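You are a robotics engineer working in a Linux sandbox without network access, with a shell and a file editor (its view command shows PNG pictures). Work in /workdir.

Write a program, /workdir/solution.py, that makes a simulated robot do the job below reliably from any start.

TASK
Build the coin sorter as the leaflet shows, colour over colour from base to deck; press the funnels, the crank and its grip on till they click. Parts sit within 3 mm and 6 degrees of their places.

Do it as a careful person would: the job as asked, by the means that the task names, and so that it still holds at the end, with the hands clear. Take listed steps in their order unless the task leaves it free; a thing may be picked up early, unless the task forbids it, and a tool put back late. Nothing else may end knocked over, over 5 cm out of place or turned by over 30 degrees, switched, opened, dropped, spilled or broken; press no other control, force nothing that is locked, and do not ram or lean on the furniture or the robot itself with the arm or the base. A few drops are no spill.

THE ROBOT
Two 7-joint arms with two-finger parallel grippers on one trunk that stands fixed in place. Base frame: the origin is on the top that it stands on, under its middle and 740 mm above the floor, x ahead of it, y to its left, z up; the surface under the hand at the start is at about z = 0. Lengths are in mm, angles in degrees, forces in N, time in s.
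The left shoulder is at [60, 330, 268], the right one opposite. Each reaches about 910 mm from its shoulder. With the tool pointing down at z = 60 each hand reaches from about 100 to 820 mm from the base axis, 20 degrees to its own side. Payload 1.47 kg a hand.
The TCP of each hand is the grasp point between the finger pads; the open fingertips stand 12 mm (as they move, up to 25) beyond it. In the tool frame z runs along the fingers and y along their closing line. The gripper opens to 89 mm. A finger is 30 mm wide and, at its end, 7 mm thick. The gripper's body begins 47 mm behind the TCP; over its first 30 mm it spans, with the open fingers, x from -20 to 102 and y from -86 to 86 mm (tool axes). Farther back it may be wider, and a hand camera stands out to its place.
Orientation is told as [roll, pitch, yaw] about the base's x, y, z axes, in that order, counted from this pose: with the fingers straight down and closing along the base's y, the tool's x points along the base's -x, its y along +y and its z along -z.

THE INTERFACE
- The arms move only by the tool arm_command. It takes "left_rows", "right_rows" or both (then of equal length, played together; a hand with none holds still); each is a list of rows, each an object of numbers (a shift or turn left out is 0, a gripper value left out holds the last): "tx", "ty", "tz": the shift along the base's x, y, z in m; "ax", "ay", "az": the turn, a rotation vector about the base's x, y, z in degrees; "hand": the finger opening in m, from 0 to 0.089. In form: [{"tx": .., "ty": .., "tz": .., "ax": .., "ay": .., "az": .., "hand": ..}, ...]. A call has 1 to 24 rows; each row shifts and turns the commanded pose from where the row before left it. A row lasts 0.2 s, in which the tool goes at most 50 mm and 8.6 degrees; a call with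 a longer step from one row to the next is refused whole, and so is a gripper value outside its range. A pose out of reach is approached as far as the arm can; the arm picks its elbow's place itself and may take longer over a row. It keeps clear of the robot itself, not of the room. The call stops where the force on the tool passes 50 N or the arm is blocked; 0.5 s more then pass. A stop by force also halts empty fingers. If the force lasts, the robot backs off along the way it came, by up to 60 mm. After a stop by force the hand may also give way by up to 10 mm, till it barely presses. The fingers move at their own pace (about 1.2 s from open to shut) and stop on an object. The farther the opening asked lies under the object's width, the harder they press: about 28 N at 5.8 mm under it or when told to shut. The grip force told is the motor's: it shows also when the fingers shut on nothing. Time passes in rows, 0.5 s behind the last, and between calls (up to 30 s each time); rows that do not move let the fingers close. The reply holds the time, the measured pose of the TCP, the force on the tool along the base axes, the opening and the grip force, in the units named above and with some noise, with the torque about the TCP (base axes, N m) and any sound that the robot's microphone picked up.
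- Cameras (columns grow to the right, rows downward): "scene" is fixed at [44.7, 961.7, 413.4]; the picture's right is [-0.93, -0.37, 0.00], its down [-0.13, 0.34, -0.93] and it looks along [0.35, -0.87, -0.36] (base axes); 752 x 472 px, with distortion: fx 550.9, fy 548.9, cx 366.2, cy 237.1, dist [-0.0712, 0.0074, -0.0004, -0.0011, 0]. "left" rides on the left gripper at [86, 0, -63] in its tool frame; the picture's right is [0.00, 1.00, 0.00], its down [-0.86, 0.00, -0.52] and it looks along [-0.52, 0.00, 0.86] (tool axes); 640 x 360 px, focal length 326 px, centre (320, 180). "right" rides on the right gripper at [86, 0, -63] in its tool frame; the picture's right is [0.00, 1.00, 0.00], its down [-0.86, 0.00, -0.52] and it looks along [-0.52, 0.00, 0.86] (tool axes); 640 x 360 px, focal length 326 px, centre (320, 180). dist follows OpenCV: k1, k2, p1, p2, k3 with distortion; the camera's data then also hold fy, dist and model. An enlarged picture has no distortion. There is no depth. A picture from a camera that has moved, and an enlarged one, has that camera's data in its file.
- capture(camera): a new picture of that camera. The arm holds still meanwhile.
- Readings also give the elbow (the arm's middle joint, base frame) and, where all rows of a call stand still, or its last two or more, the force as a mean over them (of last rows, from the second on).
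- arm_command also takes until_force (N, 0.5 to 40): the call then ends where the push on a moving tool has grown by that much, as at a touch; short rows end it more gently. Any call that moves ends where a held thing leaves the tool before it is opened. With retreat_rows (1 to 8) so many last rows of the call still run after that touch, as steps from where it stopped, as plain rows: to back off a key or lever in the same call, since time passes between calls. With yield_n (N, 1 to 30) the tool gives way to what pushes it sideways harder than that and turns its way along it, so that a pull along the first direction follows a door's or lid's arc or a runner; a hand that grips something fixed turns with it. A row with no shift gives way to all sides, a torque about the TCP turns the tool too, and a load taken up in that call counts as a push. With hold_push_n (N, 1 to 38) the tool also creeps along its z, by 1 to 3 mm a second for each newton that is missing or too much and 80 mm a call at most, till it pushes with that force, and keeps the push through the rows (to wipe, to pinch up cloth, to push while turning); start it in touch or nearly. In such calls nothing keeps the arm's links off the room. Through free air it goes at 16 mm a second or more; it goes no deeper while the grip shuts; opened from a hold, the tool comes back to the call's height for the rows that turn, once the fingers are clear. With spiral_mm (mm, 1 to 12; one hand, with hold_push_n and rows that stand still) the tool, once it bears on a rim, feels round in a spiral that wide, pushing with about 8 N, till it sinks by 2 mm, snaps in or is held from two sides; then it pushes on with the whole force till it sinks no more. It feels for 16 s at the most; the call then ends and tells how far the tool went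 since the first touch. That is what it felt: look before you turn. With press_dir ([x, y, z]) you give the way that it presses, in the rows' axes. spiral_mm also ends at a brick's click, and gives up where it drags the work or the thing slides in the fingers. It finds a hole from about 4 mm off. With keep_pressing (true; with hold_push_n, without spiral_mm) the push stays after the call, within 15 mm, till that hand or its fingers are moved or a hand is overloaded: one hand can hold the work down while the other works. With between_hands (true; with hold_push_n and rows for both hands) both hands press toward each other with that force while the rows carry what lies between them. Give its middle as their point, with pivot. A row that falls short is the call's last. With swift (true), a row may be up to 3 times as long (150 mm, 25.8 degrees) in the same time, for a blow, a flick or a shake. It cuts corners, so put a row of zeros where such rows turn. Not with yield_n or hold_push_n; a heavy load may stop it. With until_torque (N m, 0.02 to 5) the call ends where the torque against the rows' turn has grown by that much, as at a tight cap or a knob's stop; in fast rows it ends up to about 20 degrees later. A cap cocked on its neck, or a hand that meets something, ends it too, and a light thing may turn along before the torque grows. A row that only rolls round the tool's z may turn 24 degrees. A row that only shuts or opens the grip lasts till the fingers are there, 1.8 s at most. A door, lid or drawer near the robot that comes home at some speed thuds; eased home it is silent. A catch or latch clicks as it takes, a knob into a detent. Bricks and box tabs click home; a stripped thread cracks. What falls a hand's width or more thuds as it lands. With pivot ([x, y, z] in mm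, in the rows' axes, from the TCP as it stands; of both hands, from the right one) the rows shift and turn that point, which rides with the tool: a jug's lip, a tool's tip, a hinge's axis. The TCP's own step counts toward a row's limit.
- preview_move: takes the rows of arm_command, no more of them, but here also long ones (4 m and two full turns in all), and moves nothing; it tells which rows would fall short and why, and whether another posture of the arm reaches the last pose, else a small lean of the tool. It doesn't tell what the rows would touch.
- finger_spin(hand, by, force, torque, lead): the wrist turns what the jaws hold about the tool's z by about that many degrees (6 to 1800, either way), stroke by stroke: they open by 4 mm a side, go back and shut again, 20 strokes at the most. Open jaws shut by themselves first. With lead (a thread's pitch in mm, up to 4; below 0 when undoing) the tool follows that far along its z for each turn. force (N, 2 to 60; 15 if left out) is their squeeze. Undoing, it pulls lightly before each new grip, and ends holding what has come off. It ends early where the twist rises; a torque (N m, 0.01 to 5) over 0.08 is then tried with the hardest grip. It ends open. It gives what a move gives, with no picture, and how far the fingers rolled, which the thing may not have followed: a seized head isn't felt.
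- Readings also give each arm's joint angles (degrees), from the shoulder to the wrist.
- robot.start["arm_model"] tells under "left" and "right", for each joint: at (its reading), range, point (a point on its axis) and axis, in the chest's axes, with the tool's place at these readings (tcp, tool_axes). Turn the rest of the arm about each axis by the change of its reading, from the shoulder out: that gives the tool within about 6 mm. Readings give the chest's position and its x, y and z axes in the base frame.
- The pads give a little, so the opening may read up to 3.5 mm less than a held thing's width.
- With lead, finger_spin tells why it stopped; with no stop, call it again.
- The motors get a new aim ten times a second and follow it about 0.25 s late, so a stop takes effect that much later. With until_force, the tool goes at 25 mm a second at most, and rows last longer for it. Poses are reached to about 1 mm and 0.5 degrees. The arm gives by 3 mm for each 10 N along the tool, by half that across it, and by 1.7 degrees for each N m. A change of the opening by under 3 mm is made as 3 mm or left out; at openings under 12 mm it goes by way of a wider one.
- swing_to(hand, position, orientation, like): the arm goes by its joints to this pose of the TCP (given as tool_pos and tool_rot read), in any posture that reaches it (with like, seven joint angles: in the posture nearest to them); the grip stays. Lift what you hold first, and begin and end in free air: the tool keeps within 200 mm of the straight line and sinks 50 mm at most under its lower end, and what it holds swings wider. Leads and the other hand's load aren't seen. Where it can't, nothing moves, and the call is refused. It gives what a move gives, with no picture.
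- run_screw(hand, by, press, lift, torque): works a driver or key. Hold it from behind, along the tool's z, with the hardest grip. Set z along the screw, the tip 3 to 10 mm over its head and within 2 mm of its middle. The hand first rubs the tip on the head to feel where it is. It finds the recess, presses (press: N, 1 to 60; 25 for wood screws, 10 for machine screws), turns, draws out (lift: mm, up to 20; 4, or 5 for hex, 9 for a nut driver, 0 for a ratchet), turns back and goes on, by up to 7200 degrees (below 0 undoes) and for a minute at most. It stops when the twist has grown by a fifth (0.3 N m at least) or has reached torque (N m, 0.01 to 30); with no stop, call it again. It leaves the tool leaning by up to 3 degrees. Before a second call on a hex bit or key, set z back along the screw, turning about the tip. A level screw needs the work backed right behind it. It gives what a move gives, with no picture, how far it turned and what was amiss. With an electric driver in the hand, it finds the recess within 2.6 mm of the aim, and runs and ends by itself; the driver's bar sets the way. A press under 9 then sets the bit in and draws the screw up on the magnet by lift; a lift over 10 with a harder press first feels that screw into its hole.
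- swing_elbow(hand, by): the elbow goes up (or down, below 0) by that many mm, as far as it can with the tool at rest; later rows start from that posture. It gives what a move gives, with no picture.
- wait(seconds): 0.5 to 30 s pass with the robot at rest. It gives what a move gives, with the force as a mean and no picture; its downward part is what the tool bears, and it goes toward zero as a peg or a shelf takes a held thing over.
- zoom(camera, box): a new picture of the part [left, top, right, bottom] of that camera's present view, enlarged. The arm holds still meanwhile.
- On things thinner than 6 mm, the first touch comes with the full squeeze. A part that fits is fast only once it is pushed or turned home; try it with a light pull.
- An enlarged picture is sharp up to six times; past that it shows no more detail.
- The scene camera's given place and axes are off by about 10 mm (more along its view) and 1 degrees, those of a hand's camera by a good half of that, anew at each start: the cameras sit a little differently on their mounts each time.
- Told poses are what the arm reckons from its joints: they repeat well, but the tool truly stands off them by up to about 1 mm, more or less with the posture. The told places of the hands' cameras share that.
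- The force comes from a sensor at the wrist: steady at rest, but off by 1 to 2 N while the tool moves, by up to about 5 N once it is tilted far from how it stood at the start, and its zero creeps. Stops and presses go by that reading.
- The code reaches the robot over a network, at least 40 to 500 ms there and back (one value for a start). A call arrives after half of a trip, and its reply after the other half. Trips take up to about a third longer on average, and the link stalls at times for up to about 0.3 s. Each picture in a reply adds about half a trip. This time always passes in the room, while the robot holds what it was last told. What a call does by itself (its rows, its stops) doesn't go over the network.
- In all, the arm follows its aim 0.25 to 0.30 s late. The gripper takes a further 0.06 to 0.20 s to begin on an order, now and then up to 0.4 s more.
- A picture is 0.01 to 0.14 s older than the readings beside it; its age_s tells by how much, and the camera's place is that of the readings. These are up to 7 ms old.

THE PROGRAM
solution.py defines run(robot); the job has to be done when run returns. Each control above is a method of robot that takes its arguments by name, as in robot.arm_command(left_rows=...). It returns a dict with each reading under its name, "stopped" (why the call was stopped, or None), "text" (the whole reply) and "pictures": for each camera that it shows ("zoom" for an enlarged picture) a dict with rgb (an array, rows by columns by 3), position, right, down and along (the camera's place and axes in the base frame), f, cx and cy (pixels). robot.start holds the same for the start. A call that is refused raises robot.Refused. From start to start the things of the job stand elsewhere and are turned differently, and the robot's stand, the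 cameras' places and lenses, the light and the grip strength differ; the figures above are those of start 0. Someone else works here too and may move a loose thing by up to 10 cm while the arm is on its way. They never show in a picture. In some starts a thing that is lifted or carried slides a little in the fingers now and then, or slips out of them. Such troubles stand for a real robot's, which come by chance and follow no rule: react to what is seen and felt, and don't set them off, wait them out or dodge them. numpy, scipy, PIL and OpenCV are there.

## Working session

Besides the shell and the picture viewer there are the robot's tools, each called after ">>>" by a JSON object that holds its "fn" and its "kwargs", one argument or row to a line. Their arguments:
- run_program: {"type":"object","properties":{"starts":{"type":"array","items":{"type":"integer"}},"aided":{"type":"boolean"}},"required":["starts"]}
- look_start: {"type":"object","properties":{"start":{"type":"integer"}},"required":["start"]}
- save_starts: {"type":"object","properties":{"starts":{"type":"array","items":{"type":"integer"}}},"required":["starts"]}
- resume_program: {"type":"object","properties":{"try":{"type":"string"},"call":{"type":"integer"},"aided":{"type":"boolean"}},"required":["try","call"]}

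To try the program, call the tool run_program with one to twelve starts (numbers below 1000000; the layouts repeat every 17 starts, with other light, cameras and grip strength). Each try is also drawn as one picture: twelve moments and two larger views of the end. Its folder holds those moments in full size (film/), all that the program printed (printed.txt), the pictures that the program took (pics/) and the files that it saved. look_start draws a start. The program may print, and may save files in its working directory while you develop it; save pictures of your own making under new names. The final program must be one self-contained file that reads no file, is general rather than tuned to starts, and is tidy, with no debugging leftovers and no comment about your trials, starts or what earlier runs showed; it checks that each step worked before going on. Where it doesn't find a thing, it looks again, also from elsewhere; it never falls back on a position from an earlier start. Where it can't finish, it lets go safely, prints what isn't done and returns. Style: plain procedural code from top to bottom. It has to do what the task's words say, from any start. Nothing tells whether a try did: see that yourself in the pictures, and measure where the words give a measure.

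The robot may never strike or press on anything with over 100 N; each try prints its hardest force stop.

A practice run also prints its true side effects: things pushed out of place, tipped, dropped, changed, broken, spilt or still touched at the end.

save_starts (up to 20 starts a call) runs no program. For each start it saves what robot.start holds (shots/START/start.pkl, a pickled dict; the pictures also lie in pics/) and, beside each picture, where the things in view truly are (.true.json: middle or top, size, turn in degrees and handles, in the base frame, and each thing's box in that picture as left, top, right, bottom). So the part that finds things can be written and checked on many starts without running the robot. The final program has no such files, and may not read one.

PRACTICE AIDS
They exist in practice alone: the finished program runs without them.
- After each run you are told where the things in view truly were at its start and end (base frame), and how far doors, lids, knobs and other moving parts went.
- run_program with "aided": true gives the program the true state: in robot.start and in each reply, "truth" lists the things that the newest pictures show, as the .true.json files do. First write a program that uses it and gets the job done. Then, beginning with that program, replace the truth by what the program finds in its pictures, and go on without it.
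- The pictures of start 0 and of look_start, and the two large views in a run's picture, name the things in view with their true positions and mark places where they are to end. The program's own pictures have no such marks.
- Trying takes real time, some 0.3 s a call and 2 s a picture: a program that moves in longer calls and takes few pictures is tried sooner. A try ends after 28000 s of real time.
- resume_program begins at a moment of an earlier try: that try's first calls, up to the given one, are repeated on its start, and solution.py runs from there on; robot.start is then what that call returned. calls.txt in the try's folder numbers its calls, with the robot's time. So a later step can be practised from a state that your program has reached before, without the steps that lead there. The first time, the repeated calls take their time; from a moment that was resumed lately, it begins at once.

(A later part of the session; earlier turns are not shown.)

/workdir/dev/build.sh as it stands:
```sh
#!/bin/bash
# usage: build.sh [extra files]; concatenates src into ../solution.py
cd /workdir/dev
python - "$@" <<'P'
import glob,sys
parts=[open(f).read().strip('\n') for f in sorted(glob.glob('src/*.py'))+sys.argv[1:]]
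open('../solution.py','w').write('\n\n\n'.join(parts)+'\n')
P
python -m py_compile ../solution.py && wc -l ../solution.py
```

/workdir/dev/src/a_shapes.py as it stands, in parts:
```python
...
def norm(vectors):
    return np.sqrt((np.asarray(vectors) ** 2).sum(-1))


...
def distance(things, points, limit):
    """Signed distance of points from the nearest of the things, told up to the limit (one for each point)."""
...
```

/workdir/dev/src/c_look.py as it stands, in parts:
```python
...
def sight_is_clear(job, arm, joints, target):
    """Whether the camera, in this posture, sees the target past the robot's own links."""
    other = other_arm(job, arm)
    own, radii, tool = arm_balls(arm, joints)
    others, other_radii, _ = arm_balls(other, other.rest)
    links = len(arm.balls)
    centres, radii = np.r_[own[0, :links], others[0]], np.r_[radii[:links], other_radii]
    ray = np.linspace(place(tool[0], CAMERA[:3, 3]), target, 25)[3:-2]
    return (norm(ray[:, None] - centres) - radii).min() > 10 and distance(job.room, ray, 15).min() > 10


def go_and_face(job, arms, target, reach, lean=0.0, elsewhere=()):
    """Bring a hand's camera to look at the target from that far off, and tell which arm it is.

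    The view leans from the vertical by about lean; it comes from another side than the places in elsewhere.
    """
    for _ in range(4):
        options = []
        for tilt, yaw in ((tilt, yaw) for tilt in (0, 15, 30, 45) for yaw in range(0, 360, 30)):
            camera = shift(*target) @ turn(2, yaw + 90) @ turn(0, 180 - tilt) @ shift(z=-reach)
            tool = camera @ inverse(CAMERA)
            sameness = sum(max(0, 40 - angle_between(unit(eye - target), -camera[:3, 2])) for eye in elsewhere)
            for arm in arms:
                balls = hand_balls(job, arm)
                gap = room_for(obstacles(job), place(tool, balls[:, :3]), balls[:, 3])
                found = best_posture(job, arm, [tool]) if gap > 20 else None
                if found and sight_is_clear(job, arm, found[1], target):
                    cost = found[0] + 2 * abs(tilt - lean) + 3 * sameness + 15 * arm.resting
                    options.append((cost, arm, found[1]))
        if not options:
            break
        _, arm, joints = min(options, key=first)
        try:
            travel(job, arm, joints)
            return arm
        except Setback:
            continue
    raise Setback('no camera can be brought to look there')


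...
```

```bash
cd /workdir/dev/src; cat f_*.py g_*.py
```

```text
# ---------------------------------------------------------------- learning where everything is

FOUND = 0.42
SURVEY = {'right': [(430, -260), (430, 0), (160, -220), (160, 20)],
          'left': [(430, 240), (430, 480), (200, 480), (190, 240)]}
SEARCH_ORDER = ['base', 'deck', 'hopper ring', 'star wheel', 'funnel', 'tube', 'pillar', 'crank', 'grip']


def middle_of(item):
    return place(item.pose, item.middle)


def area_around(point, reach):
    return np.array([point[:2] - reach, point[:2] + reach])


def seen_things(job, item=None):
    """What may hide a part or take up its place."""
    return [other for other in obstacles(job, [item]) if other.name not in ('bounds', 'unknown', 'holder')]


def look_over_bench(job, lean=0):
    """Pictures of the whole bench, from the hands that are free."""
    shots, free = [], [arm for arm in job.arms.values() if arm.load is None]
    for name, targets in SURVEY.items():
        for target in targets:
            for arm in sorted(free, key=lambda arm: arm.name != name):
                try:
                    go_and_face(job, [arm], np.array([*target, 0.0]), 430, lean)
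                except Setback:
                    continue
                set_fingers(job, arm, OPEN)
                shots.append(photograph(job, arm))
                break
    if not shots:
        raise Setback('the bench cannot be looked over')
    return shots


def look_around(job, arms, target, views, points=None):
    """Pictures of a place, each from another side; views are the distances and leans to take them from."""
    shots = []
    for reach, lean in views:
        arm = go_and_face(job, arms, target, reach, lean, [camera_of(shot)[:3, 3] for shot in shots])
        arms = [arm]
        shots.append(photograph(job, arm, points))
    return shots


def calibrate(job, arm, base):
    """Learn how the camera truly sits on this hand, from pictures of the base."""
    for _ in range(3):
        top = place(base.pose, base.high * UP)
        shots = look_around(job, [arm], top, [(330, 15), (250, 30), (250, 30), (300, 45), (330, 30)],
                            surroundings(base, 0) * (1, 1, 0) + top * UP)
        sightings = [(shot, *find(base, [shot], [], area_around(top, 95), heights=(0,))) for shot in shots]
        sightings = [(shot, pose) for shot, quality, pose in sightings if quality > 0.3]
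        if len(sightings) < 3:
            continue
        corners = np.c_[CORNERS, np.full(4, base.high[2])]
        pixels = [project(shot, place(pose, corners)) for shot, pose in sightings]
        last = sightings[-1][1]
        rough = shift(*last[:2, 3]) @ turn(2, np.degrees(np.arctan2(last[1, 0], last[0, 0])))

        def misses(change):
            arm.mount = varied(np.eye(4), change[:6])
            base.pose = rough @ shift(*change[6:8]) @ turn(2, change[8])
            return np.concatenate([(project(shot, place(base.pose, corners)) - seen).ravel()
                                   for (shot, _), seen in zip(sightings, pixels)] + [change[:3] / 6, change[3:6]])

        misses(least_squares(misses, np.zeros(9), loss='soft_l1').x)
        base.pose, share = fit(base, base.pose, shots, [3, 3, 0.01, 0.01, 0.01, 2], widths=(8, 5, 3, 2, 1.5),
                               mount_slack=[4, 4, 6, 1, 1, 1])
        if share > 0.55:
            return
    raise Setback(f'the {arm.name} camera cannot be calibrated on the base')


def survey(job):
    """Find the base, calibrate both cameras on it, and find the leaflet and the parts."""
    base, leaflet = job.kit[0], make_leaflet()
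    unknown = thing('unknown', [block(90, 900, -900, 900, 0, 130), block(490, 900, -900, 900, 0, 280)], np.eye(4))
    job.room.append(unknown)
    for arm in job.arms.values():
        choose_rest(job, arm)
    shots = []
    for lean in (0, 15, 30):
        shots += look_over_bench(job, lean)
        for arm in {shot.arm for shot in shots}:
            balance_white(arm, [shot for shot in shots if shot.arm is arm])
        quality, base.pose = max((find(base, [shot], [], heights=(0,)) for shot in shots), key=first)
        if quality > FOUND:
            break
    else:
        raise Setback('the base is not to be found')
    for arm in reversed(job.arms.values()):
        calibrate(job, arm, base)
    quality, leaflet.pose = find(leaflet, shots, [], heights=(0,))
    if quality < 0.15:
        leaflet = thing('leaflet', [block(510, 900, -900, 900, 0, 280)], np.eye(4))
    job.room.append(leaflet)
    for item in sorted(job.kit[1:], key=lambda item: SEARCH_ORDER.index(item.kind)):
        leans = item.rests[:1] if item.kind in ('star wheel', 'pillar', 'crank') else item.rests
        quality, pose = find(item, shots, seen_things(job), leans=leans, heights=heights_of(item))
        item.pose = tidy_spin(item, pose) if quality > FOUND else None
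    for item in job.kit:
        if item.pose is None:
            locate(job, item)
    job.room.remove(unknown)
    pillars = [item for item in job.kit if item.kind == 'pillar']
    job.room += [thing('holder', [lathe([(10, 0), (17, 0), (17, 21), (10, 21)])], shift(*pillar.pose[:2, 3]))
                 for pillar in pillars if pillar.pose[2, 2] > 0.99]


def heights_of(item):
    """What a part may stand on: the bench, a tray, or for the deck its two strips."""
    return (0, TRAY_TOP, 20) if item.kind == 'deck' else (0, TRAY_TOP)


def tidy_spin(item, pose):
    """The same pose, for a round part with its x axis turned as far up as it goes."""
    if item.period or abs(pose[2, 2]) > 0.999:
        return pose
    return pose @ turn(2, np.degrees(np.arctan2(pose[2, 1], pose[2, 0])))


def free_arms(job):
    return [arm for arm in job.arms.values() if arm.load is None]


def inspect(job, item):
    """Look closely from two sides at where a part seems to be, and tell whether it is there."""
    middle = middle_of(item)
    reach = 190 + norm(item.high - item.low) / 2
    shots = look_around(job, free_arms(job), middle, [(reach, 35)] * 2, surroundings(item, 25))
    quality, pose = find(item, shots, seen_things(job, item), area_around(middle, 15),
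                         heights=(0, TRAY_TOP, max(place(item.pose, item.skin)[:, 2].min(), 0)))
    if quality > FOUND:
        item.pose = tidy_spin(item, pose)
    return quality > FOUND


def locate(job, item):
    """Search for a part: round the place where it was last, then over the whole bench from new angles."""
    last, item.ruled_out = item.pose, []
    for lean in ([None] if last is not None else []) + [15, 30]:
        item.pose = None
        if lean is None:
            target = place(last, item.middle) * (1, 1, 0)
            shots, area = look_around(job, free_arms(job), target, [(400, 15)] * 2), area_around(target, 170)
        else:
            shots, area = look_over_bench(job, lean), BENCH
        for _ in range(3):
            quality, pose = find(item, shots, seen_things(job, item), area, heights=(0, TRAY_TOP, 21))
            if quality < 0.8 * FOUND:
                break
            item.pose = pose
            if inspect(job, item):
                return
            item.ruled_out.append(middle_of(item))
    item.pose = None
    raise Setback(f'the {item.name} is not to be found')
# ---------------------------------------------------------------- planning a transfer

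CRUISING_HEIGHT = 135.0
PICK_PLAY, RELEASE_PLAY = 14.0, 10.0


def grasp_of(width, low, tilt=0, azimuth=0, across=None, at=(0, 0), cost=0):
    """A way to hold a part: the tool's pose in the part's frame, leaning from its axis by tilt.

    The fingers reach down to the height low on the part, and by across past its axis.
    """
    cos, sin = around(1, abs(tilt))
    across = 15 * cos + 10 * sin if across is None else across
    tip = shift(np.sign(tilt) * (15 * cos - across), 0, low + 15 * sin)
    pose = shift(*at) @ turn(2, azimuth) @ tip @ turn(1, tilt) @ FINGERS_DOWN @ shift(z=-fingertip(width))
    return Record(pose=pose, width=width, cost=cost + 0.8 * abs(tilt) + 5 * (tilt < 0))


def grasps_of(item):
    """The ways to hold a part, the best first."""
    slight, width = (0, 20, -20), 2 * item.high[1]
    if item.kind == 'deck':
        grasps = [grasp_of(12, 9, tilt, azimuth) for tilt in slight for azimuth in range(0, 360, 30)]
    elif item.kind == 'hopper ring':
        grasps = [grasp_of(5, 14, tilt, azimuth, at=(60.6, 0)) for tilt in slight for azimuth in (90, 270)]
    elif item.kind == 'star wheel':
        grasps = [grasp_of(26, 22, tilt, azimuth) for tilt in slight for azimuth in range(0, 90, 30)]
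    elif item.kind == 'crank':
        grasps = [grasp_of(22, 2.5, tilt, azimuth, at=(3, 0)) for tilt in slight for azimuth in (0, 180)]
    else:
        low, low_aslant = {'tube': (38, 28), 'funnel': (13, 7), 'pillar': (74, 62), 'grip': (8, 2.5)}[item.kind]
        grasps = [grasp_of(width, low - abs(tilt) / 6, tilt) for tilt in (0, 15, -15, 30, -30)]
        grasps += [grasp_of(width, low_aslant, side * tilt, across=min(width / 2 - 2.5, 12))
                   for tilt in (45, 60, 75, 90) for side in (1, -1)]
    return sorted(grasps, key=lambda grasp: grasp.cost)


def same_poses(item, pose, flips=False):
    """The poses in which a part is just as in this one."""
    poses = pose @ turn(2, np.arange(0, 360, item.period or 15))
    if flips and item.two_ended:
        return np.concatenate([poses, poses @ shift(z=item.high[2]) @ turn(0, 180)])
    return poses


def stations(item, pose, grasp, depth=12):
    """Poses of the tool about a grasp: drawn far back, just clear of the part, at it, and lifted with it."""
    tool = pose @ grasp
    clear = fingertip(0) - place(inverse(grasp), item.skin)[:, 2].min() + 8
    far = np.clip((CRUISING_HEIGHT + 25 - tool[2, 3]) / max(-tool[2, 2], 0.1), clear + 40, max(150, clear + 40))
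    rise = max(CRUISING_HEIGHT - place(pose, item.skin)[:, 2].min(), depth + 25)
    return tool @ shift(z=-far), tool @ shift(z=-clear), tool, shift(z=rise) @ tool


def crowding(job, item, pose, tools, opening):
    """How tight it is for the gripper at these poses about the part; infinite where it would touch something."""
    balls = gripper_balls(opening)
    centres = place(np.array(tools), balls[:, :3])
    radii = balls[:, 3] + 4 * (balls[:, 3] > 0)
    floor = np.clip(place(pose, item.skin)[:, 2].min(), 0, TRAY_TOP)
    if (centres[..., 2] - radii).min() < floor + 1:
        return np.inf
    gaps = (distance(obstacles(job, [item]), centres, radii + 20) - radii).min(0)
    return np.inf if gaps.min() < 1.2 else (np.exp(-gaps / 5) * (1 + radii / 2)).sum()


def best_way(job, arm, item, poses, grasp, width, depth=None):
    """The best of the poses of a part to take it in, or with a depth to put it in: (cost, pose, joints) or None."""
    options = []
    for pose in poses:
        if (pose @ grasp)[2, 2] > 0.1:
            continue
        far, near, tool, lifted = stations(item, pose, grasp, depth or 12)
        tight = crowding(job, item, pose, [far, near, (near + tool) / 2, tool, (tool + lifted) / 2, lifted],
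                         width + (PICK_PLAY if depth is None else RELEASE_PLAY))
        route = [far, tool, lifted] if depth is None else [lifted, tool, far]
        found = best_posture(job, arm, route) if np.isfinite(tight) else None
        if found:
            options.append((tight + found[0], pose, found[1]))
    return min(options, key=first, default=None)


def plan_transfer(job, item, goals, depth):
    """The best arm and grasp to take a part from where it is to one of the goals, or None."""
    best = None
    for grasp in grasps_of(item):
        if best and best.cost < grasp.cost + 45:
            break
        for arm in job.arms.values():
            take = best_way(job, arm, item, same_poses(item, item.pose, True), grasp.pose, grasp.width)
            put = take and best_way(job, arm, item, goals, grasp.pose, grasp.width, depth)
            cost = put and grasp.cost + take[0] + put[0] + 10 * arm.resting
            if put and (best is None or cost < best.cost):
                best = Record(cost=cost, arm=arm, grasp=grasp.pose, width=grasp.width, pose=take[1], joints=take[2])
    return best
```

```bash
cd /workdir/dev/src; cat h_*.py i_*.py; cat ../harness.py; cat ../dv.py; cat ../t6.py; cat ../mont.py
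```

```text
# ---------------------------------------------------------------- taking a part and putting it in

def must_move(job, arm, goal, **options):
    if not move(job, arm, goal, **options):
        raise Setback(f'the {arm.name} hand was stopped on its way')


def pose_error(item, pose, goal):
    """How far a part is from a goal, in mm and in degrees."""
    relative = inverse(goal) @ pose
    lean = angle_between(relative[:3, 2], UP)
    spin = np.degrees(np.arctan2(relative[1, 0], relative[0, 0]))
    spin = abs((spin + item.period / 2) % item.period - item.period / 2) if item.period else 0
    return norm(place(relative, item.middle) - item.middle), max(lean, spin)


def follow(job, item, shots):
    """Correct a part's pose by pictures in which it should be about where it was, and tell whether it is."""
    things = seen_things(job, item)
    pose = fit(item, item.pose, shots, [4, 4, 4, 0.05, 0.05, 5], things, widths=(12, 8, 6))[0]
    quality, pose = settle(item, pose, shots, things)
    if quality > FOUND:
        item.pose = pose
    return quality > FOUND


def holds_load(job, arm):
    return max(arm.width - 4.5, 1.5) < opening_of(job, arm) < arm.width + 3


def take(job, item, plan):
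    """Go to a part, correct the grasp by two pictures on the way down, close on it and lift it."""
    arm, item.pose = plan.arm, plan.pose
    travel(job, arm, plan.joints)
    set_fingers(job, arm, plan.width + PICK_PLAY)
    shots = []
    for station in (1, 2):
        shots.append(photograph(job, arm, surroundings(item, 12)))
        if not follow(job, item, shots):
            raise Lost(f'the {item.name} is not where it was')
        far, near, tool, lifted = stations(item, item.pose, plan.grasp)
        if max(pose_error(item, item.pose, plan.pose)) > 8:
            item.pose = tidy_spin(item, item.pose)
            raise Setback(f'the {item.name} lies otherwise than it seemed')
        must_move(job, arm, near, until_force=8) if station == 1 else move(job, arm, near)
    if not move(job, arm, tool, stride=5, until_force=5) and norm((tool_of(job, arm) - tool)[:3, 3]) > 3:
        job.refused.append(plan.joints)
        raise Lost(f'the fingers met something on their way to the {item.name}')
    set_fingers(job, arm, 0)
    pause(job)
    arm.width = plan.width
    if not holds_load(job, arm):
        raise Lost(f'the fingers did not close on the {item.name}')
    arm.load, arm.grasp = item, inverse(tool_of(job, arm)) @ item.pose
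    arm.grasp[1, 3] = inverse(plan.grasp)[1, 3]
    must_move(job, arm, shift(z=20) @ arm.aim, stride=5)
    must_move(job, arm, shift(z=lifted[2, 3] - arm.aim[2, 3]) @ arm.aim)


def measure_load(job, arm, shot):
    """Correct by a picture how the part sits in the fingers; it may have slid."""
    item, best = arm.load, (0, None)
    pivot = place(inverse(item.pose) @ shot.tool, 12 * UP)
    for slide, tilt in [(0, 0), (5, 0), (0, 8), (0, -8), (10, 0), (0, 18), (0, -18), (6, 12), (6, -12), (15, 0)]:
        guess = varied(item.pose, np.r_[-slide * UP, tilt * shot.tool[:3, 1]], pivot)
        pose, share = fit(item, guess, [shot], [2, 0.4, 2, 0.7, 3, 1.5], axes=shot.tool[:3, :3],
                          widths=(10, 7, 5, 3, 2, 1.5))
        if share > best[0] + 0.03:
            best = share, pose
        if best[0] > 0.6:
            break
    if best[0] < 0.3:
        raise Setback(f'the {item.name} cannot be made out in the fingers')
    item.pose = best[1]
    arm.grasp = inverse(shot.tool) @ item.pose


def shift_built(job, anchor, pose):
    """Take a new pose for a part of the sorter; what is built on it goes along."""
    change = pose @ inverse(anchor.pose)
    for item in job.built[job.built.index(anchor):]:
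        item.pose = change @ item.pose


def measure_anchor(job, anchor, shots):
    """Correct by pictures where a part of the sorter is, and tell whether it is still about there."""
    things = seen_things(job, anchor) + [arm.load for arm in job.arms.values() if arm.load is not None]
    pose, share = fit(anchor, anchor.pose, shots, [3, 3, 0.4, 0.03, 0.03, 3], things, widths=(8, 5, 3, 2, 1.5))
    if share > 0.4:
        shift_built(job, anchor, pose)
    return share > 0.4


def tool_for(job, arm, goal):
    """The pose of the tool that has its load at the goal, with the least turn from where it is."""
    relative = inverse(goal) @ arm.load.pose
    spin = np.degrees(np.arctan2(relative[1, 0] - relative[0, 1], relative[0, 0] + relative[1, 1]))
    period = arm.load.period
    return goal @ turn(2, period * round(spin / period) if period else spin) @ inverse(arm.grasp)


def carry(job, arm, goal, depth):
    """Bring the load high over its goal."""
    for _ in range(4):
        way = best_way(job, arm, arm.load, same_poses(arm.load, goal), inverse(arm.grasp), arm.width, depth)
        if way is None:
            break
        try:
            return travel(job, arm, way[2])
        except Setback:
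            pause(job)
            if not holds_load(job, arm):
                raise
    raise Setback(f'the {arm.load.name} cannot be brought to its place')


def bear(job, arm, zero, push):
    """Move the aim so that the tool bears down with this force and gives way to the side."""
    felt = force_of(job, arm) - zero - push * UP
    along = arm.aim[:3, 2]
    step = 0.15 * (felt + along * (along @ felt))
    move(job, arm, shift(*(step * min(1, 3 / max(norm(step), 1e-6)))) @ arm.aim)
    pause(job)


def push_home(job, arm, target, clicks):
    """Go down to the tool's pose at which the part is home, giving way to the side; tell whether it got there."""
    pause(job)
    zero, job.sounds = force_of(job, arm), ''
    most, push, stalled = 30 if clicks else 13, 0, 0
    for _ in range(24):
        felt, gap = (force_of(job, arm) - zero)[2], tool_of(job, arm)[2, 3] - target[2, 3]
        if 'snap' in job.sounds or (not clicks and gap < 1.5 and felt > 3) or stalled > 2 or gap < -3:
            break
        if felt < 2 and gap > 1.5:
            move(job, arm, shift(z=target[2, 3] - 1 - arm.aim[2, 3]) @ arm.aim, stride=3, until_force=4)
            pause(job)
            push = 0
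        else:
            stalled += push == most
            push = min(push + 5, most)
            bear(job, arm, zero, push)
    home = 'snap' in job.sounds or -3 < gap < 1.5 + clicks
    for _ in range(3):
        if norm(force_of(job, arm) - zero) > 3.5:
            bear(job, arm, zero, 1)
    return home


def let_go(job, arm):
    """Open the fingers and draw the hand back."""
    item, grasp = arm.load, inverse(arm.grasp)
    arm.load = None
    set_fingers(job, arm, arm.width + RELEASE_PLAY)
    far, near, tool, _ = stations(item, item.pose, grasp)
    must_move(job, arm, near, stride=8)
    must_move(job, arm, far)


def put_in(job, arm, step):
    """Line the load up over its place by a picture, put it in and let go. Tells whether a click was heard."""
    item, anchor = step.item, step.anchor
    carry(job, arm, anchor.pose @ step.offset, step.depth)
    for nudge in [(0, 0), (0, 0), *around(1.5, (0, 180, 90, 270))]:
        must_move(job, arm, shift(z=step.depth + 22) @ tool_for(job, arm, anchor.pose @ step.offset), until_force=8)
        shot = photograph(job, arm)
        if not holds_load(job, arm):
            raise Lost(f'the {item.name} has slipped out')
        measure_load(job, arm, shot)
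        if item.kind != 'deck' and not measure_anchor(job, anchor, [shot]):
            raise Setback(f'the {anchor.name} is not where it was')
        target = shift(*nudge) @ tool_for(job, arm, anchor.pose @ step.offset)
        must_move(job, arm, shift(z=step.depth + 14) @ target)
        if push_home(job, arm, target, step.clicks):
            clicked = 'snap' in job.sounds
            let_go(job, arm)
            return clicked
    raise Setback(f'the {item.name} does not go in')


def sits_right(job, step, shots):
    """Whether the pictures show the part at its place; its pose is set to what they show."""
    item, goal = step.item, step.anchor.pose @ step.offset
    spin = np.degrees(np.arctan2(*(inverse(goal) @ item.pose)[1::-1, 0]))
    things = seen_things(job, item)
    pose, share = fit(item, goal, shots, [1, 1, 3, 2, 2, 3], things, widths=(10, 7, 5, 3, 2, 1.5))
    off, turned = pose_error(item, pose, goal)
    item.pose = pose
    return share > 0.35 and off < 2.2 and turned < 4
# ---------------------------------------------------------------- the job

def withdraw(job, arm):
    """After a setback: let go of nothing but air, and rise clear of the parts."""
    pause(job)
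    if arm.load is not None and not holds_load(job, arm):
        arm.load = None
    if arm.load is None:
        if opening_of(job, arm) < arm.width + 5:
            set_fingers(job, arm, arm.width + PICK_PLAY)
        move(job, arm, arm.aim @ shift(z=-40))
    move(job, arm, shift(z=max(CRUISING_HEIGHT + 40 - arm.aim[2, 3], 20)) @ arm.aim)


def attempt(job, step):
    item, anchor = step.item, step.anchor
    if item.pose is None:
        locate(job, item)
    elif item.kind == 'grip' and not inspect(job, item):
        raise Lost(f'the {item.name} is not where it was')
    plan = plan_transfer(job, item, same_poses(item, anchor.pose @ step.offset), step.depth)
    if plan is None:
        raise Setback(f'the {item.name} cannot be reached')
    arm = plan.arm
    if item.kind == 'deck':
        shots = look_around(job, [arm], middle_of(anchor), [(320, 25)] * 2, surroundings(anchor, 10))
        if not measure_anchor(job, anchor, shots):
            raise Setback(f'the {anchor.name} is not where it was')
    take(job, item, plan)
    clicked = put_in(job, arm, step)
    if not sits_right(job, step, [photograph(job, arm, surroundings(item, 12))]):
        print('   doubt', item.name)
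    if step.clicks and not clicked:
        print('   no click', item.name)
    item.pose = anchor.pose @ step.offset
    job.built.append(item)


def build(job, stages):
    for stage in stages:
        for _ in range(3):
            for step in stage:
                if step.item in job.built:
                    continue
                try:
                    attempt(job, step)
                except Setback as setback:
                    print(f'Setback: {setback}.')
                    for arm in job.arms.values():
                        if not arm.resting:
                            withdraw(job, arm)
                        if arm.load is not None:
                            raise
                    if isinstance(setback, Lost):
                        locate(job, step.item)
        if any(step.item not in job.built for step in stage):
            raise Setback('a step cannot be finished')


def run(robot):
    kit = make_kit()
    job = Record(robot=robot, readings=dict(robot.start), sounds='', room=make_room(), kit=kit, built=kit[:1],
                 arms={name: make_arm(robot.start, name) for name in HANDS}, refused=[],
                 dice=np.random.default_rng(0))
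    for arm in job.arms.values():
        arm.aim = tool_of(job, arm)
    try:
        survey(job)
        build(job, make_steps(kit))
    except Setback as setback:
        print(f'Stopped: {setback}.')
    for arm in job.arms.values():
        park(job, arm)
    missing = [item.name for item in kit if item not in job.built]
    print('Not done: ' + ', '.join(missing) + '.' if missing else 'The coin sorter is built.')
# ---- dev harness
import pickle, time, copy, sys, traceback
np.set_printoptions(precision=1, suppress=True, linewidth=250)
LOG = open('log.txt', 'w', buffering=1)
DEV = Record(job=None, t=0, n=0, calls=0, depth=0, text='')
def log(*a): print(f'{DEV.t:6.1f} #{DEV.calls:<4d}' + ' ' * DEV.depth, *a, file=LOG)
def brief(v):
    if isinstance(v, np.ndarray):
        if v.shape == (4, 4): return f'<{v[:3, 3]} z{(v[:3, 2] * 100).round().astype(int)} a{np.degrees(np.arctan2(v[1, 0], v[0, 0])):.1f}>'
        return str(v) if v.size < 10 else '[..]'
    if hasattr(v, 'name'): return v.name
    if hasattr(v, 'item') and hasattr(v, 'anchor'): return v.item.name
    if hasattr(v, 'rgb'): return f'shot{v.n}'
    if hasattr(v, 'joints'): return f'plan {v.arm.name} c{v.cost:.0f} tool {brief(v.pose @ v.grasp)} q{v.joints.round()}'
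    if isinstance(v, (float, np.floating)): return f'{v:.2f}'
    if isinstance(v, (tuple, list)): return '(' + ','.join(map(brief, v[:8])) + ')' if len(v) < 9 else '(..)'
    return '' if isinstance(v, Record) else str(v)
def wrap(name, args=(), start=False, after=None):
    f = globals()[name]
    def g(*a, **k):
        t = time.process_time(); head = name + ' ' + ' '.join(brief(a[i]) for i in args if i < len(a))
        if start: log('>', head)
        DEV.depth += 1
        try: r = f(*a, **k)
        except Setback as e:
            DEV.depth -= 1; log(head, '!!', e); raise
        DEV.depth -= 1; t = time.process_time() - t
        if not start or r is not None or after: log(head, '=', brief(r), after(*a) if after else '', f'[{t:.0f}s]' if t > 2 else '')
        return r
    globals()[name] = g
_order = order
def order(job, control, **k):
    DEV.job = job; DEV.calls += 1
    try: r = _order(job, control, **k)
    except job.robot.Refused as e:
        log('REFUSED', control, str(e)[:200], k.get('like') and np.array(k['like']).round()); raise
    DEV.t = r.get('time_s', DEV.t)
    extra = [l for l in r['text'].split('\n') if l and not l.startswith(('left_', 'right_', 'chest', 'time_s', 'left j', 'right j'))]
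    if extra and control not in ('capture', 'zoom'): log('   |', control, ' / '.join(extra)[:230])
    return r
_photograph = photograph
def photograph(job, arm, points=None):
    s = _photograph(job, arm, points); DEV.n += 1; s.n = DEV.n
    pickle.dump(dict(arm=arm.name, mount=arm.mount, gains=arm.gains, tool=s.tool, focal=s.focal, centre=s.centre, opening=opening_of(job, arm),
                     png=cv2.imencode('.png', s.rgb)[1], poses=[p.pose for p in job.kit], room=[(t.name, t.pose) for t in job.room],
                     load=arm.load and job.kit.index(arm.load)), open(f'shot{s.n}.pkl', 'wb'))
    return s
_fit = fit
def fit(item, pose, shots, *a, **k):
    r = _fit(item, pose, shots, *a, **k); DEV.share = r[1]; DEV.fits = getattr(DEV, 'fits', 0) + 1
    return r
_bear = bear
def bear(job, arm, zero, push):
    log(f'  bear {push}: at', tool_of(job, arm)[:3, 3], 'aim', arm.aim[:3, 3], 'F', force_of(job, arm) - zero, 'w', opening_of(job, arm)); return _bear(job, arm, zero, push)
_measure_load = measure_load
def measure_load(job, arm, shot):
    g = arm.grasp; DEV.fits = 0
    try: _measure_load(job, arm, shot)
    finally:
        m = arm.load.middle; d = arm.grasp @ inverse(g)
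        log(f'measure_load shot{shot.n} d', place(arm.grasp, m) - place(g, m), Rotation.from_matrix(d[:3, :3]).as_rotvec(degrees=True), f'share {DEV.share:.2f} fits {DEV.fits} w', opening_of(job, arm))
sh = lambda job, item, *a: f'{DEV.share:.2f} {brief(item.pose)}'
wrap('find', (0, 1)); wrap('calibrate', (1,), after=lambda job, arm, base: f'{DEV.share:.2f} {brief(base.pose)} mount {arm.mount[:3, 3]}')
wrap('inspect', (1,), True); wrap('locate', (1,), True); wrap('plan_transfer', (1,)); wrap('follow', (1, 2), after=sh)
wrap('take', (1,), True); wrap('measure_anchor', (1,), after=sh); wrap('push_home', (2,), after=lambda job, arm, *a: brief(tool_of(job, arm)))
wrap('sits_right', (1, 2), after=lambda job, step, s: f'{DEV.share:.2f} off {(inverse(step.anchor.pose @ step.offset) @ step.item.pose)[:3, 3]} {brief(pose_error(step.item, step.item.pose, step.anchor.pose @ step.offset))}')
wrap('attempt', (1,), True); wrap('withdraw', (1,), True); wrap('carry', (1,), after=lambda job, arm, *a: f'{brief(arm.aim)} {joints_of(job, arm).round()}')
_run = run
def run(robot):
    t = time.time()
    try: _run(robot)
    except Exception:
        log(traceback.format_exc()); print(traceback.format_exc()[-600:])
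    log('end; cpu', round(time.process_time()), 'wall', round(time.time() - t))
import glob,pickle,json,sys,time
import numpy as np
np.set_printoptions(precision=2,suppress=True,linewidth=200)
for _f in sorted(glob.glob('/workdir/dev/src/*.py')): exec(compile(open(_f).read(),_f,'exec'))
from mont import mont
STARTS=[35,36,37,38,39,40,41,43,44,47,49,50]
def load(s):
    D=pickle.load(open(f"/workdir/runs/011_start{s}/shots.pkl","rb"))
    for S in D["cal"].values():
        d=np.mean([(x.told@inverse(CAMERA)-x.later)[:3,3] for x in S],0)
        for x in S: x.tool=x.later
        for x in D['survey']:
            if x.arm is S[0].arm: x.tool=shift(*-d)@x.told@inverse(CAMERA)
    return D
NAMES={'dime':'green','cent':'red','nickel':'blue','quarter':'orange'}
def truth_name(n):
    w=n.split()
    if w[0] in NAMES: return NAMES[w[0]]+' '+w[-1]
    return {'sorter base':'base','sorter pillar':'pillar','sorting deck':'deck','sorter crank':'crank','crank grip':'grip','coin sorter leaflet':'leaflet'}.get(n,n)
def truth_kit(truth):
    kit=make_kit()
    for t in truth:
        n=truth_name(t['name']); p=next((p for p in kit if p.name==n and p.pose is None),None)
        if p is None: continue
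        p.truth=t
        R=turn(2,t['yaw'])
        if t['tilt']>60: R=R@turn(0,90)
        p.pose=shift(*t['centre'])@R@shift(*-p.middle)
        if t['tilt']==0: p.pose[2,3]=t['foot_top_z'][0]
    return kit
def draw(shot,items,k=2,things=(),im=None,col=(0,255,255)):
    if im is None: im=cv2.resize(shot.rgb,None,fx=k,fy=k,interpolation=cv2.INTER_CUBIC)
    for it in items:
        if it.pose is None: continue
        P,_=shown_contours(shot,it,it.pose,[t for t in things if t is not it and t.pose is not None])
        for u in (project(shot,place(it.pose,P))+.5)*k-.5: cv2.circle(im,(int(u[0]*16),int(u[1]*16)),12,col,-1,cv2.LINE_AA,4)
    return im
def loadcal(s):
    D=load(s); D['kit']=kit=truth_kit(D['truth'])
    for h,S in D['cal'].items():
        pose=kit[0].pose
        for w in((24,16,12,8),(8,5,3,2,1.5)): pose,q=fit(kit[0],pose,S,[5,5,.01,.01,.01,3],widths=w,mount_slack=[6,6,8,1,1,1])
    return D
def prep(s):
    D=loadcal(s)
    for h in HANDS: balance_white(D['arms'][h],[x for x in D['survey'] if x.arm.name==h])
    return D
def err(p,pose,truth):
    c=place(pose,p.middle); T=[t for t in truth if truth_name(t['name'])==p.name]
    if not T: return f'at {c.round()} ax{pose[:3,2].round(1)}'
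    t=min(T,key=lambda t:norm(c-t['centre'])); d=c-t['centre']
    tl=angle_between(pose[:3,2],UP); yw=(np.degrees(np.arctan2(pose[1,0],pose[0,0]))-t['yaw']+p.period/2)%p.period-p.period/2 if p.period else 0
    return ('BAD' if norm(d)>4 else '')+f"{d.round(0).astype(int)}"+(f" t{tl:.0f}/{t['tilt']}" if tl>2 or t['tilt'] else '')+(f' y{yw:.0f}' if abs(yw)>1.5 else '')
from dv import *
for s in [int(a) for a in sys.argv[1:]] or STARTS:
    D=prep(s); kit=make_kit(); L=make_leaflet(); known=make_room()[:3]; S=D['survey']; out=[]; t0=time.time()
    rank=['leaflet','base','deck','hopper ring','star wheel','funnel','tube','pillar','crank','grip']
    for p in sorted([L]+kit,key=lambda p:rank.index(p.kind)):
        t=time.time(); q,pose=find(p,S,known,leans=p.rests[:1] if p.kind in('pillar','crank','star wheel') else None,heights=(20,) if p.kind=='deck' else (0,8))
        p.pose=pose
        out.append(f"{p.name.replace(' ','')[:7]} {q:.2f} {err(p,pose,D['truth']) if pose is not None else None}"+(f' {time.time()-t:.0f}s' if time.time()-t>2 else ''))
        if pose is not None and q>.2: known.append(p)
    print(s,f'{time.time()-t0:.0f}s','; '.join(out))
    mont([draw(x,known[3:],things=known) for x in S],f'/tmp/s{s}.png',2,scale=.6)
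import sys, numpy as np
from PIL import Image
def mont(files,out,cols=2,flip=False,scale=1):
    ims=[np.array(Image.open(f).convert('RGB')) if isinstance(f,str) else f for f in files]
    if flip: ims=[i[::-1,::-1] for i in ims]
    H=max(i.shape[0] for i in ims); W=max(i.shape[1] for i in ims)
    rows=(len(ims)+cols-1)//cols
    o=np.zeros((rows*H,cols*W,3),np.uint8)
    for k,i in enumerate(ims): o[k//cols*H:k//cols*H+i.shape[0],k%cols*W:k%cols*W+i.shape[1]]=i
    im=Image.fromarray(o)
    if scale!=1: im=im.resize((int(im.width*scale),int(im.height*scale)),Image.LANCZOS)
    im.save(out)
if __name__=='__main__':
    a=sys.argv[1:]; flip='-f' in a; a=[x for x in a if x!='-f']
    mont(a[2:],a[0],int(a[1]),flip)
```

```bash
cd /workdir/dev; python - <<'P'
import re
p='src/c_look.py'; s=open(p).read()
s=s.replace("""    return (norm(ray[:, None] - centres) - radii).min() > 10 and distance(job.room, ray, 15).min() > 10""","""    screens = [item for item in job.room if item.name in ('foot', 'stand', 'mast', 'leaflet')]
    return (norm(ray[:, None] - centres) - radii).min() > 10 and distance(screens, ray, 15).min() > 10""")
open(p,'w').write(s)
P
./build.sh harness.py
```

```text
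1647 ../solution.py
```

>>> {"fn": "run_program", "kwargs": {
  "starts": [0]
}}

```text
start 0: the program ran to its end; ended at 66 s after 40 calls; force stops 0; side effects: none; picture: runs/013_start0/film.png
truly, at the start (base frame, mm): sorter base middle [345.0, 90.0, 11.0], turned -90.0 degrees; dime sorting tube middle [360.0, -58.0, 40.0], turned 50.0 degrees; cent sorting tube middle [464.0, -150.0, 32.0], turned 115.0 degrees; nickel sorting tube middle [335.0, -284.0, 40.0], turned -90.0 degrees; quarter sorting tube middle [364.0, -124.0, 40.0], turned 73.0 degrees; sorter pillar middle [407.0, -86.0, 64.0], turned -90.0 degrees; sorter pillar middle [407.0, -152.0, 64.0], turned -90.0 degrees; sorter pillar middle [407.0, -218.0, 64.0], turned -90.0 degrees; sorter pillar middle [407.0, -284.0, 64.0], turned -90.0 degrees; sorting deck middle [430.0, 435.0, 37.0], turned -90.0 degrees; hopper ring middle [268.0, 293.0, 26.0], turned -90.0 degrees; star wheel middle [222.0, 480.0, 36.0], turned -18.0 degrees; dime funnel middle [257.0, -138.0, 21.0], turned -147.0 degrees; cent funnel middle [273.0, -282.0, 21.0], turned -18.0 degrees; nickel funnel middle [251.0, -64.0, 21.0], turned -166.0 degrees; quarter funnel middle [166.0, -239.0, 13.0], turned -166.0 degrees
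truly, at the end (base frame, mm): sorter base middle [345.0, 90.0, 11.0], turned -90.0 degrees; dime sorting tube middle [360.0, -58.0, 40.0], turned 50.0 degrees; cent sorting tube middle [464.0, -150.0, 32.0], turned 115.0 degrees; nickel sorting tube middle [335.0, -284.0, 40.0], turned -90.0 degrees; quarter sorting tube middle [364.0, -124.0, 40.0], turned 73.0 degrees; sorter pillar middle [407.0, -86.0, 64.0], turned -90.0 degrees; sorter pillar middle [407.0, -152.0, 64.0], turned -90.0 degrees; sorter pillar middle [407.0, -218.0, 64.0], turned -90.0 degrees; sorter pillar middle [407.0, -284.0, 64.0], turned -90.0 degrees; sorting deck middle [430.0, 435.0, 37.0], turned -90.0 degrees; hopper ring middle [268.0, 293.0, 26.0], turned -90.0 degrees; star wheel middle [222.0, 480.0, 36.0], turned -18.0 degrees; dime funnel middle [257.0, -138.0, 21.0], turned -147.0 degrees; cent funnel middle [273.0, -282.0, 21.0], turned -18.0 degrees; nickel funnel middle [251.0, -64.0, 21.0], turned -166.0 degrees; quarter funnel middle [166.0, -239.0, 13.0], turned -166.0 degrees
Stopped: no camera can be brought to look there.
Not done: green tube, red tube, blue tube, orange tube, green funnel, red funnel, blue funnel, orange funnel, pillar, pillar, pillar, pillar, deck, hopper ring, star wheel, crank, grip.
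```

```bash
cd /workdir; cat runs/013_start0/log.txt | cut -c1-250; cat runs/013_start0/calls.txt | cut -c1-200 | tail -12
```

```text
  56.7 #36   find base (shot1) = (0.00,None)  
  56.7 #36   find base (shot2) = (0.57,<[343.3  93.  -12.7] z[  0   0 100] a-90.0>)  
  56.7 #36   find base (shot3) = (0.00,None)  
  56.7 #36   find base (shot4) = (0.57,<[345.5  94.5 -10.6] z[  0   0 100] a-90.1>)  
  56.7 #36   find base (shot5) = (0.33,<[344.1  87.   -5.1] z[  0   0 100] a-89.8>)  
  56.7 #36   find base (shot6) = (0.00,None)  
  56.7 #36   find base (shot7) = (0.00,None)  
  56.7 #36   find base (shot8) = (0.20,<[336.9  96.3  -9.2] z[  0   0 100] a-90.2>)  
  62.6 #39   calibrate left !! no camera can be brought to look there
  65.6 #40   end; cpu 7 wall 27
29 49.1 s swing_to
30 50.2 s arm_command
31 51.5 s wait
32 51.7 s capture
33 54.3 s swing_to
34 55.4 s arm_command
35 56.7 s wait
36 57.0 s capture
37 61.3 s swing_to
38 62.6 s wait
39 62.9 s zoom
40 65.6 s swing_to
```

```bash
cd /workdir/dev; python - <<'P'
p='src/c_look.py'; s=open(p).read()
s=s.replace("""        if not options:
            break
        _, arm""","""        if not options:
            reach += 50
            continue
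        _, arm""")
s=s.replace("    for _ in range(4):\n        options = []","    for _ in range(5):\n        options = []")
open(p,'w').write(s)
p='src/f_survey.py'; s=open(p).read()
s=s.replace("[(330, 15), (250, 30), (250, 30), (300, 45), (330, 30)]","[(330, 15), (290, 30), (290, 30), (340, 45), (330, 30)]")
open(p,'w').write(s)
P
./build.sh harness.py
```

```text
1648 ../solution.py
```

>>> {"fn": "run_program", "kwargs": {
  "starts": [0]
}}

```text
start 0: the program ran to its end; ended at 1423 s after 892 calls; force stops 0; side effects: none; picture: runs/014_start0/film.png
truly, at the start (base frame, mm): sorter base middle [345.0, 90.0, 11.0], turned -90.0 degrees; dime sorting tube middle [360.0, -58.0, 40.0], turned 50.0 degrees; cent sorting tube middle [464.0, -150.0, 32.0], turned 115.0 degrees; nickel sorting tube middle [335.0, -284.0, 40.0], turned -90.0 degrees; quarter sorting tube middle [364.0, -124.0, 40.0], turned 73.0 degrees; sorter pillar middle [407.0, -86.0, 64.0], turned -90.0 degrees; sorter pillar middle [407.0, -152.0, 64.0], turned -90.0 degrees; sorter pillar middle [407.0, -218.0, 64.0], turned -90.0 degrees; sorter pillar middle [407.0, -284.0, 64.0], turned -90.0 degrees; sorting deck middle [430.0, 435.0, 37.0], turned -90.0 degrees; hopper ring middle [268.0, 293.0, 26.0], turned -90.0 degrees; star wheel middle [222.0, 480.0, 36.0], turned -18.0 degrees; dime funnel middle [257.0, -138.0, 21.0], turned -147.0 degrees; cent funnel middle [273.0, -282.0, 21.0], turned -18.0 degrees; nickel funnel middle [251.0, -64.0, 21.0], turned -166.0 degrees; quarter funnel middle [166.0, -239.0, 13.0], turned -166.0 degrees
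truly, at the end (base frame, mm): sorter base middle [345.0, 90.0, 11.0], turned -90.0 degrees; dime sorting tube middle [316.0, 120.0, 41.0], turned 74.0 degrees; cent sorting tube middle [316.0, 60.0, 41.0], turned 128.0 degrees; nickel sorting tube middle [375.0, 60.0, 41.0], turned -34.0 degrees; quarter sorting tube middle [375.0, 120.0, 41.0], turned 110.0 degrees; sorter pillar middle [272.0, 17.0, 64.0], turned 144.0 degrees; sorter pillar middle [418.0, 163.0, 64.0], turned -53.0 degrees; sorter pillar middle [418.0, 17.0, 64.0], turned -56.0 degrees; sorter pillar middle [272.0, 163.0, 64.0], turned -20.0 degrees; sorting deck middle [346.0, 90.0, 124.0], turned -90.0 degrees; hopper ring middle [347.0, 91.0, 131.0], turned -25.0 degrees; star wheel middle [346.0, 91.0, 141.0], turned 180.0 degrees; dime funnel middle [316.0, 120.0, 79.0], turned -68.0 degrees; cent funnel middle [316.0, 60.0, 78.0], turned 0.0 degrees; nickel funnel middle [376.0, 60.0, 79.0], turned -164.0 degrees; quarter funnel middle [375.0, 120.0, 78.0], turned 45.0 degrees
Setback: the green funnel lies otherwise than it seemed.
   doubt blue funnel
   no click blue funnel
Setback: the orange funnel is not where it was.
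Setback: the green funnel is not where it was.
   doubt green funnel
   no click green funnel
Setback: the grip cannot be reached.
Setback: the grip cannot be reached.
Setback: the grip cannot be reached.
Stopped: a step cannot be finished.
Not done: grip.
```

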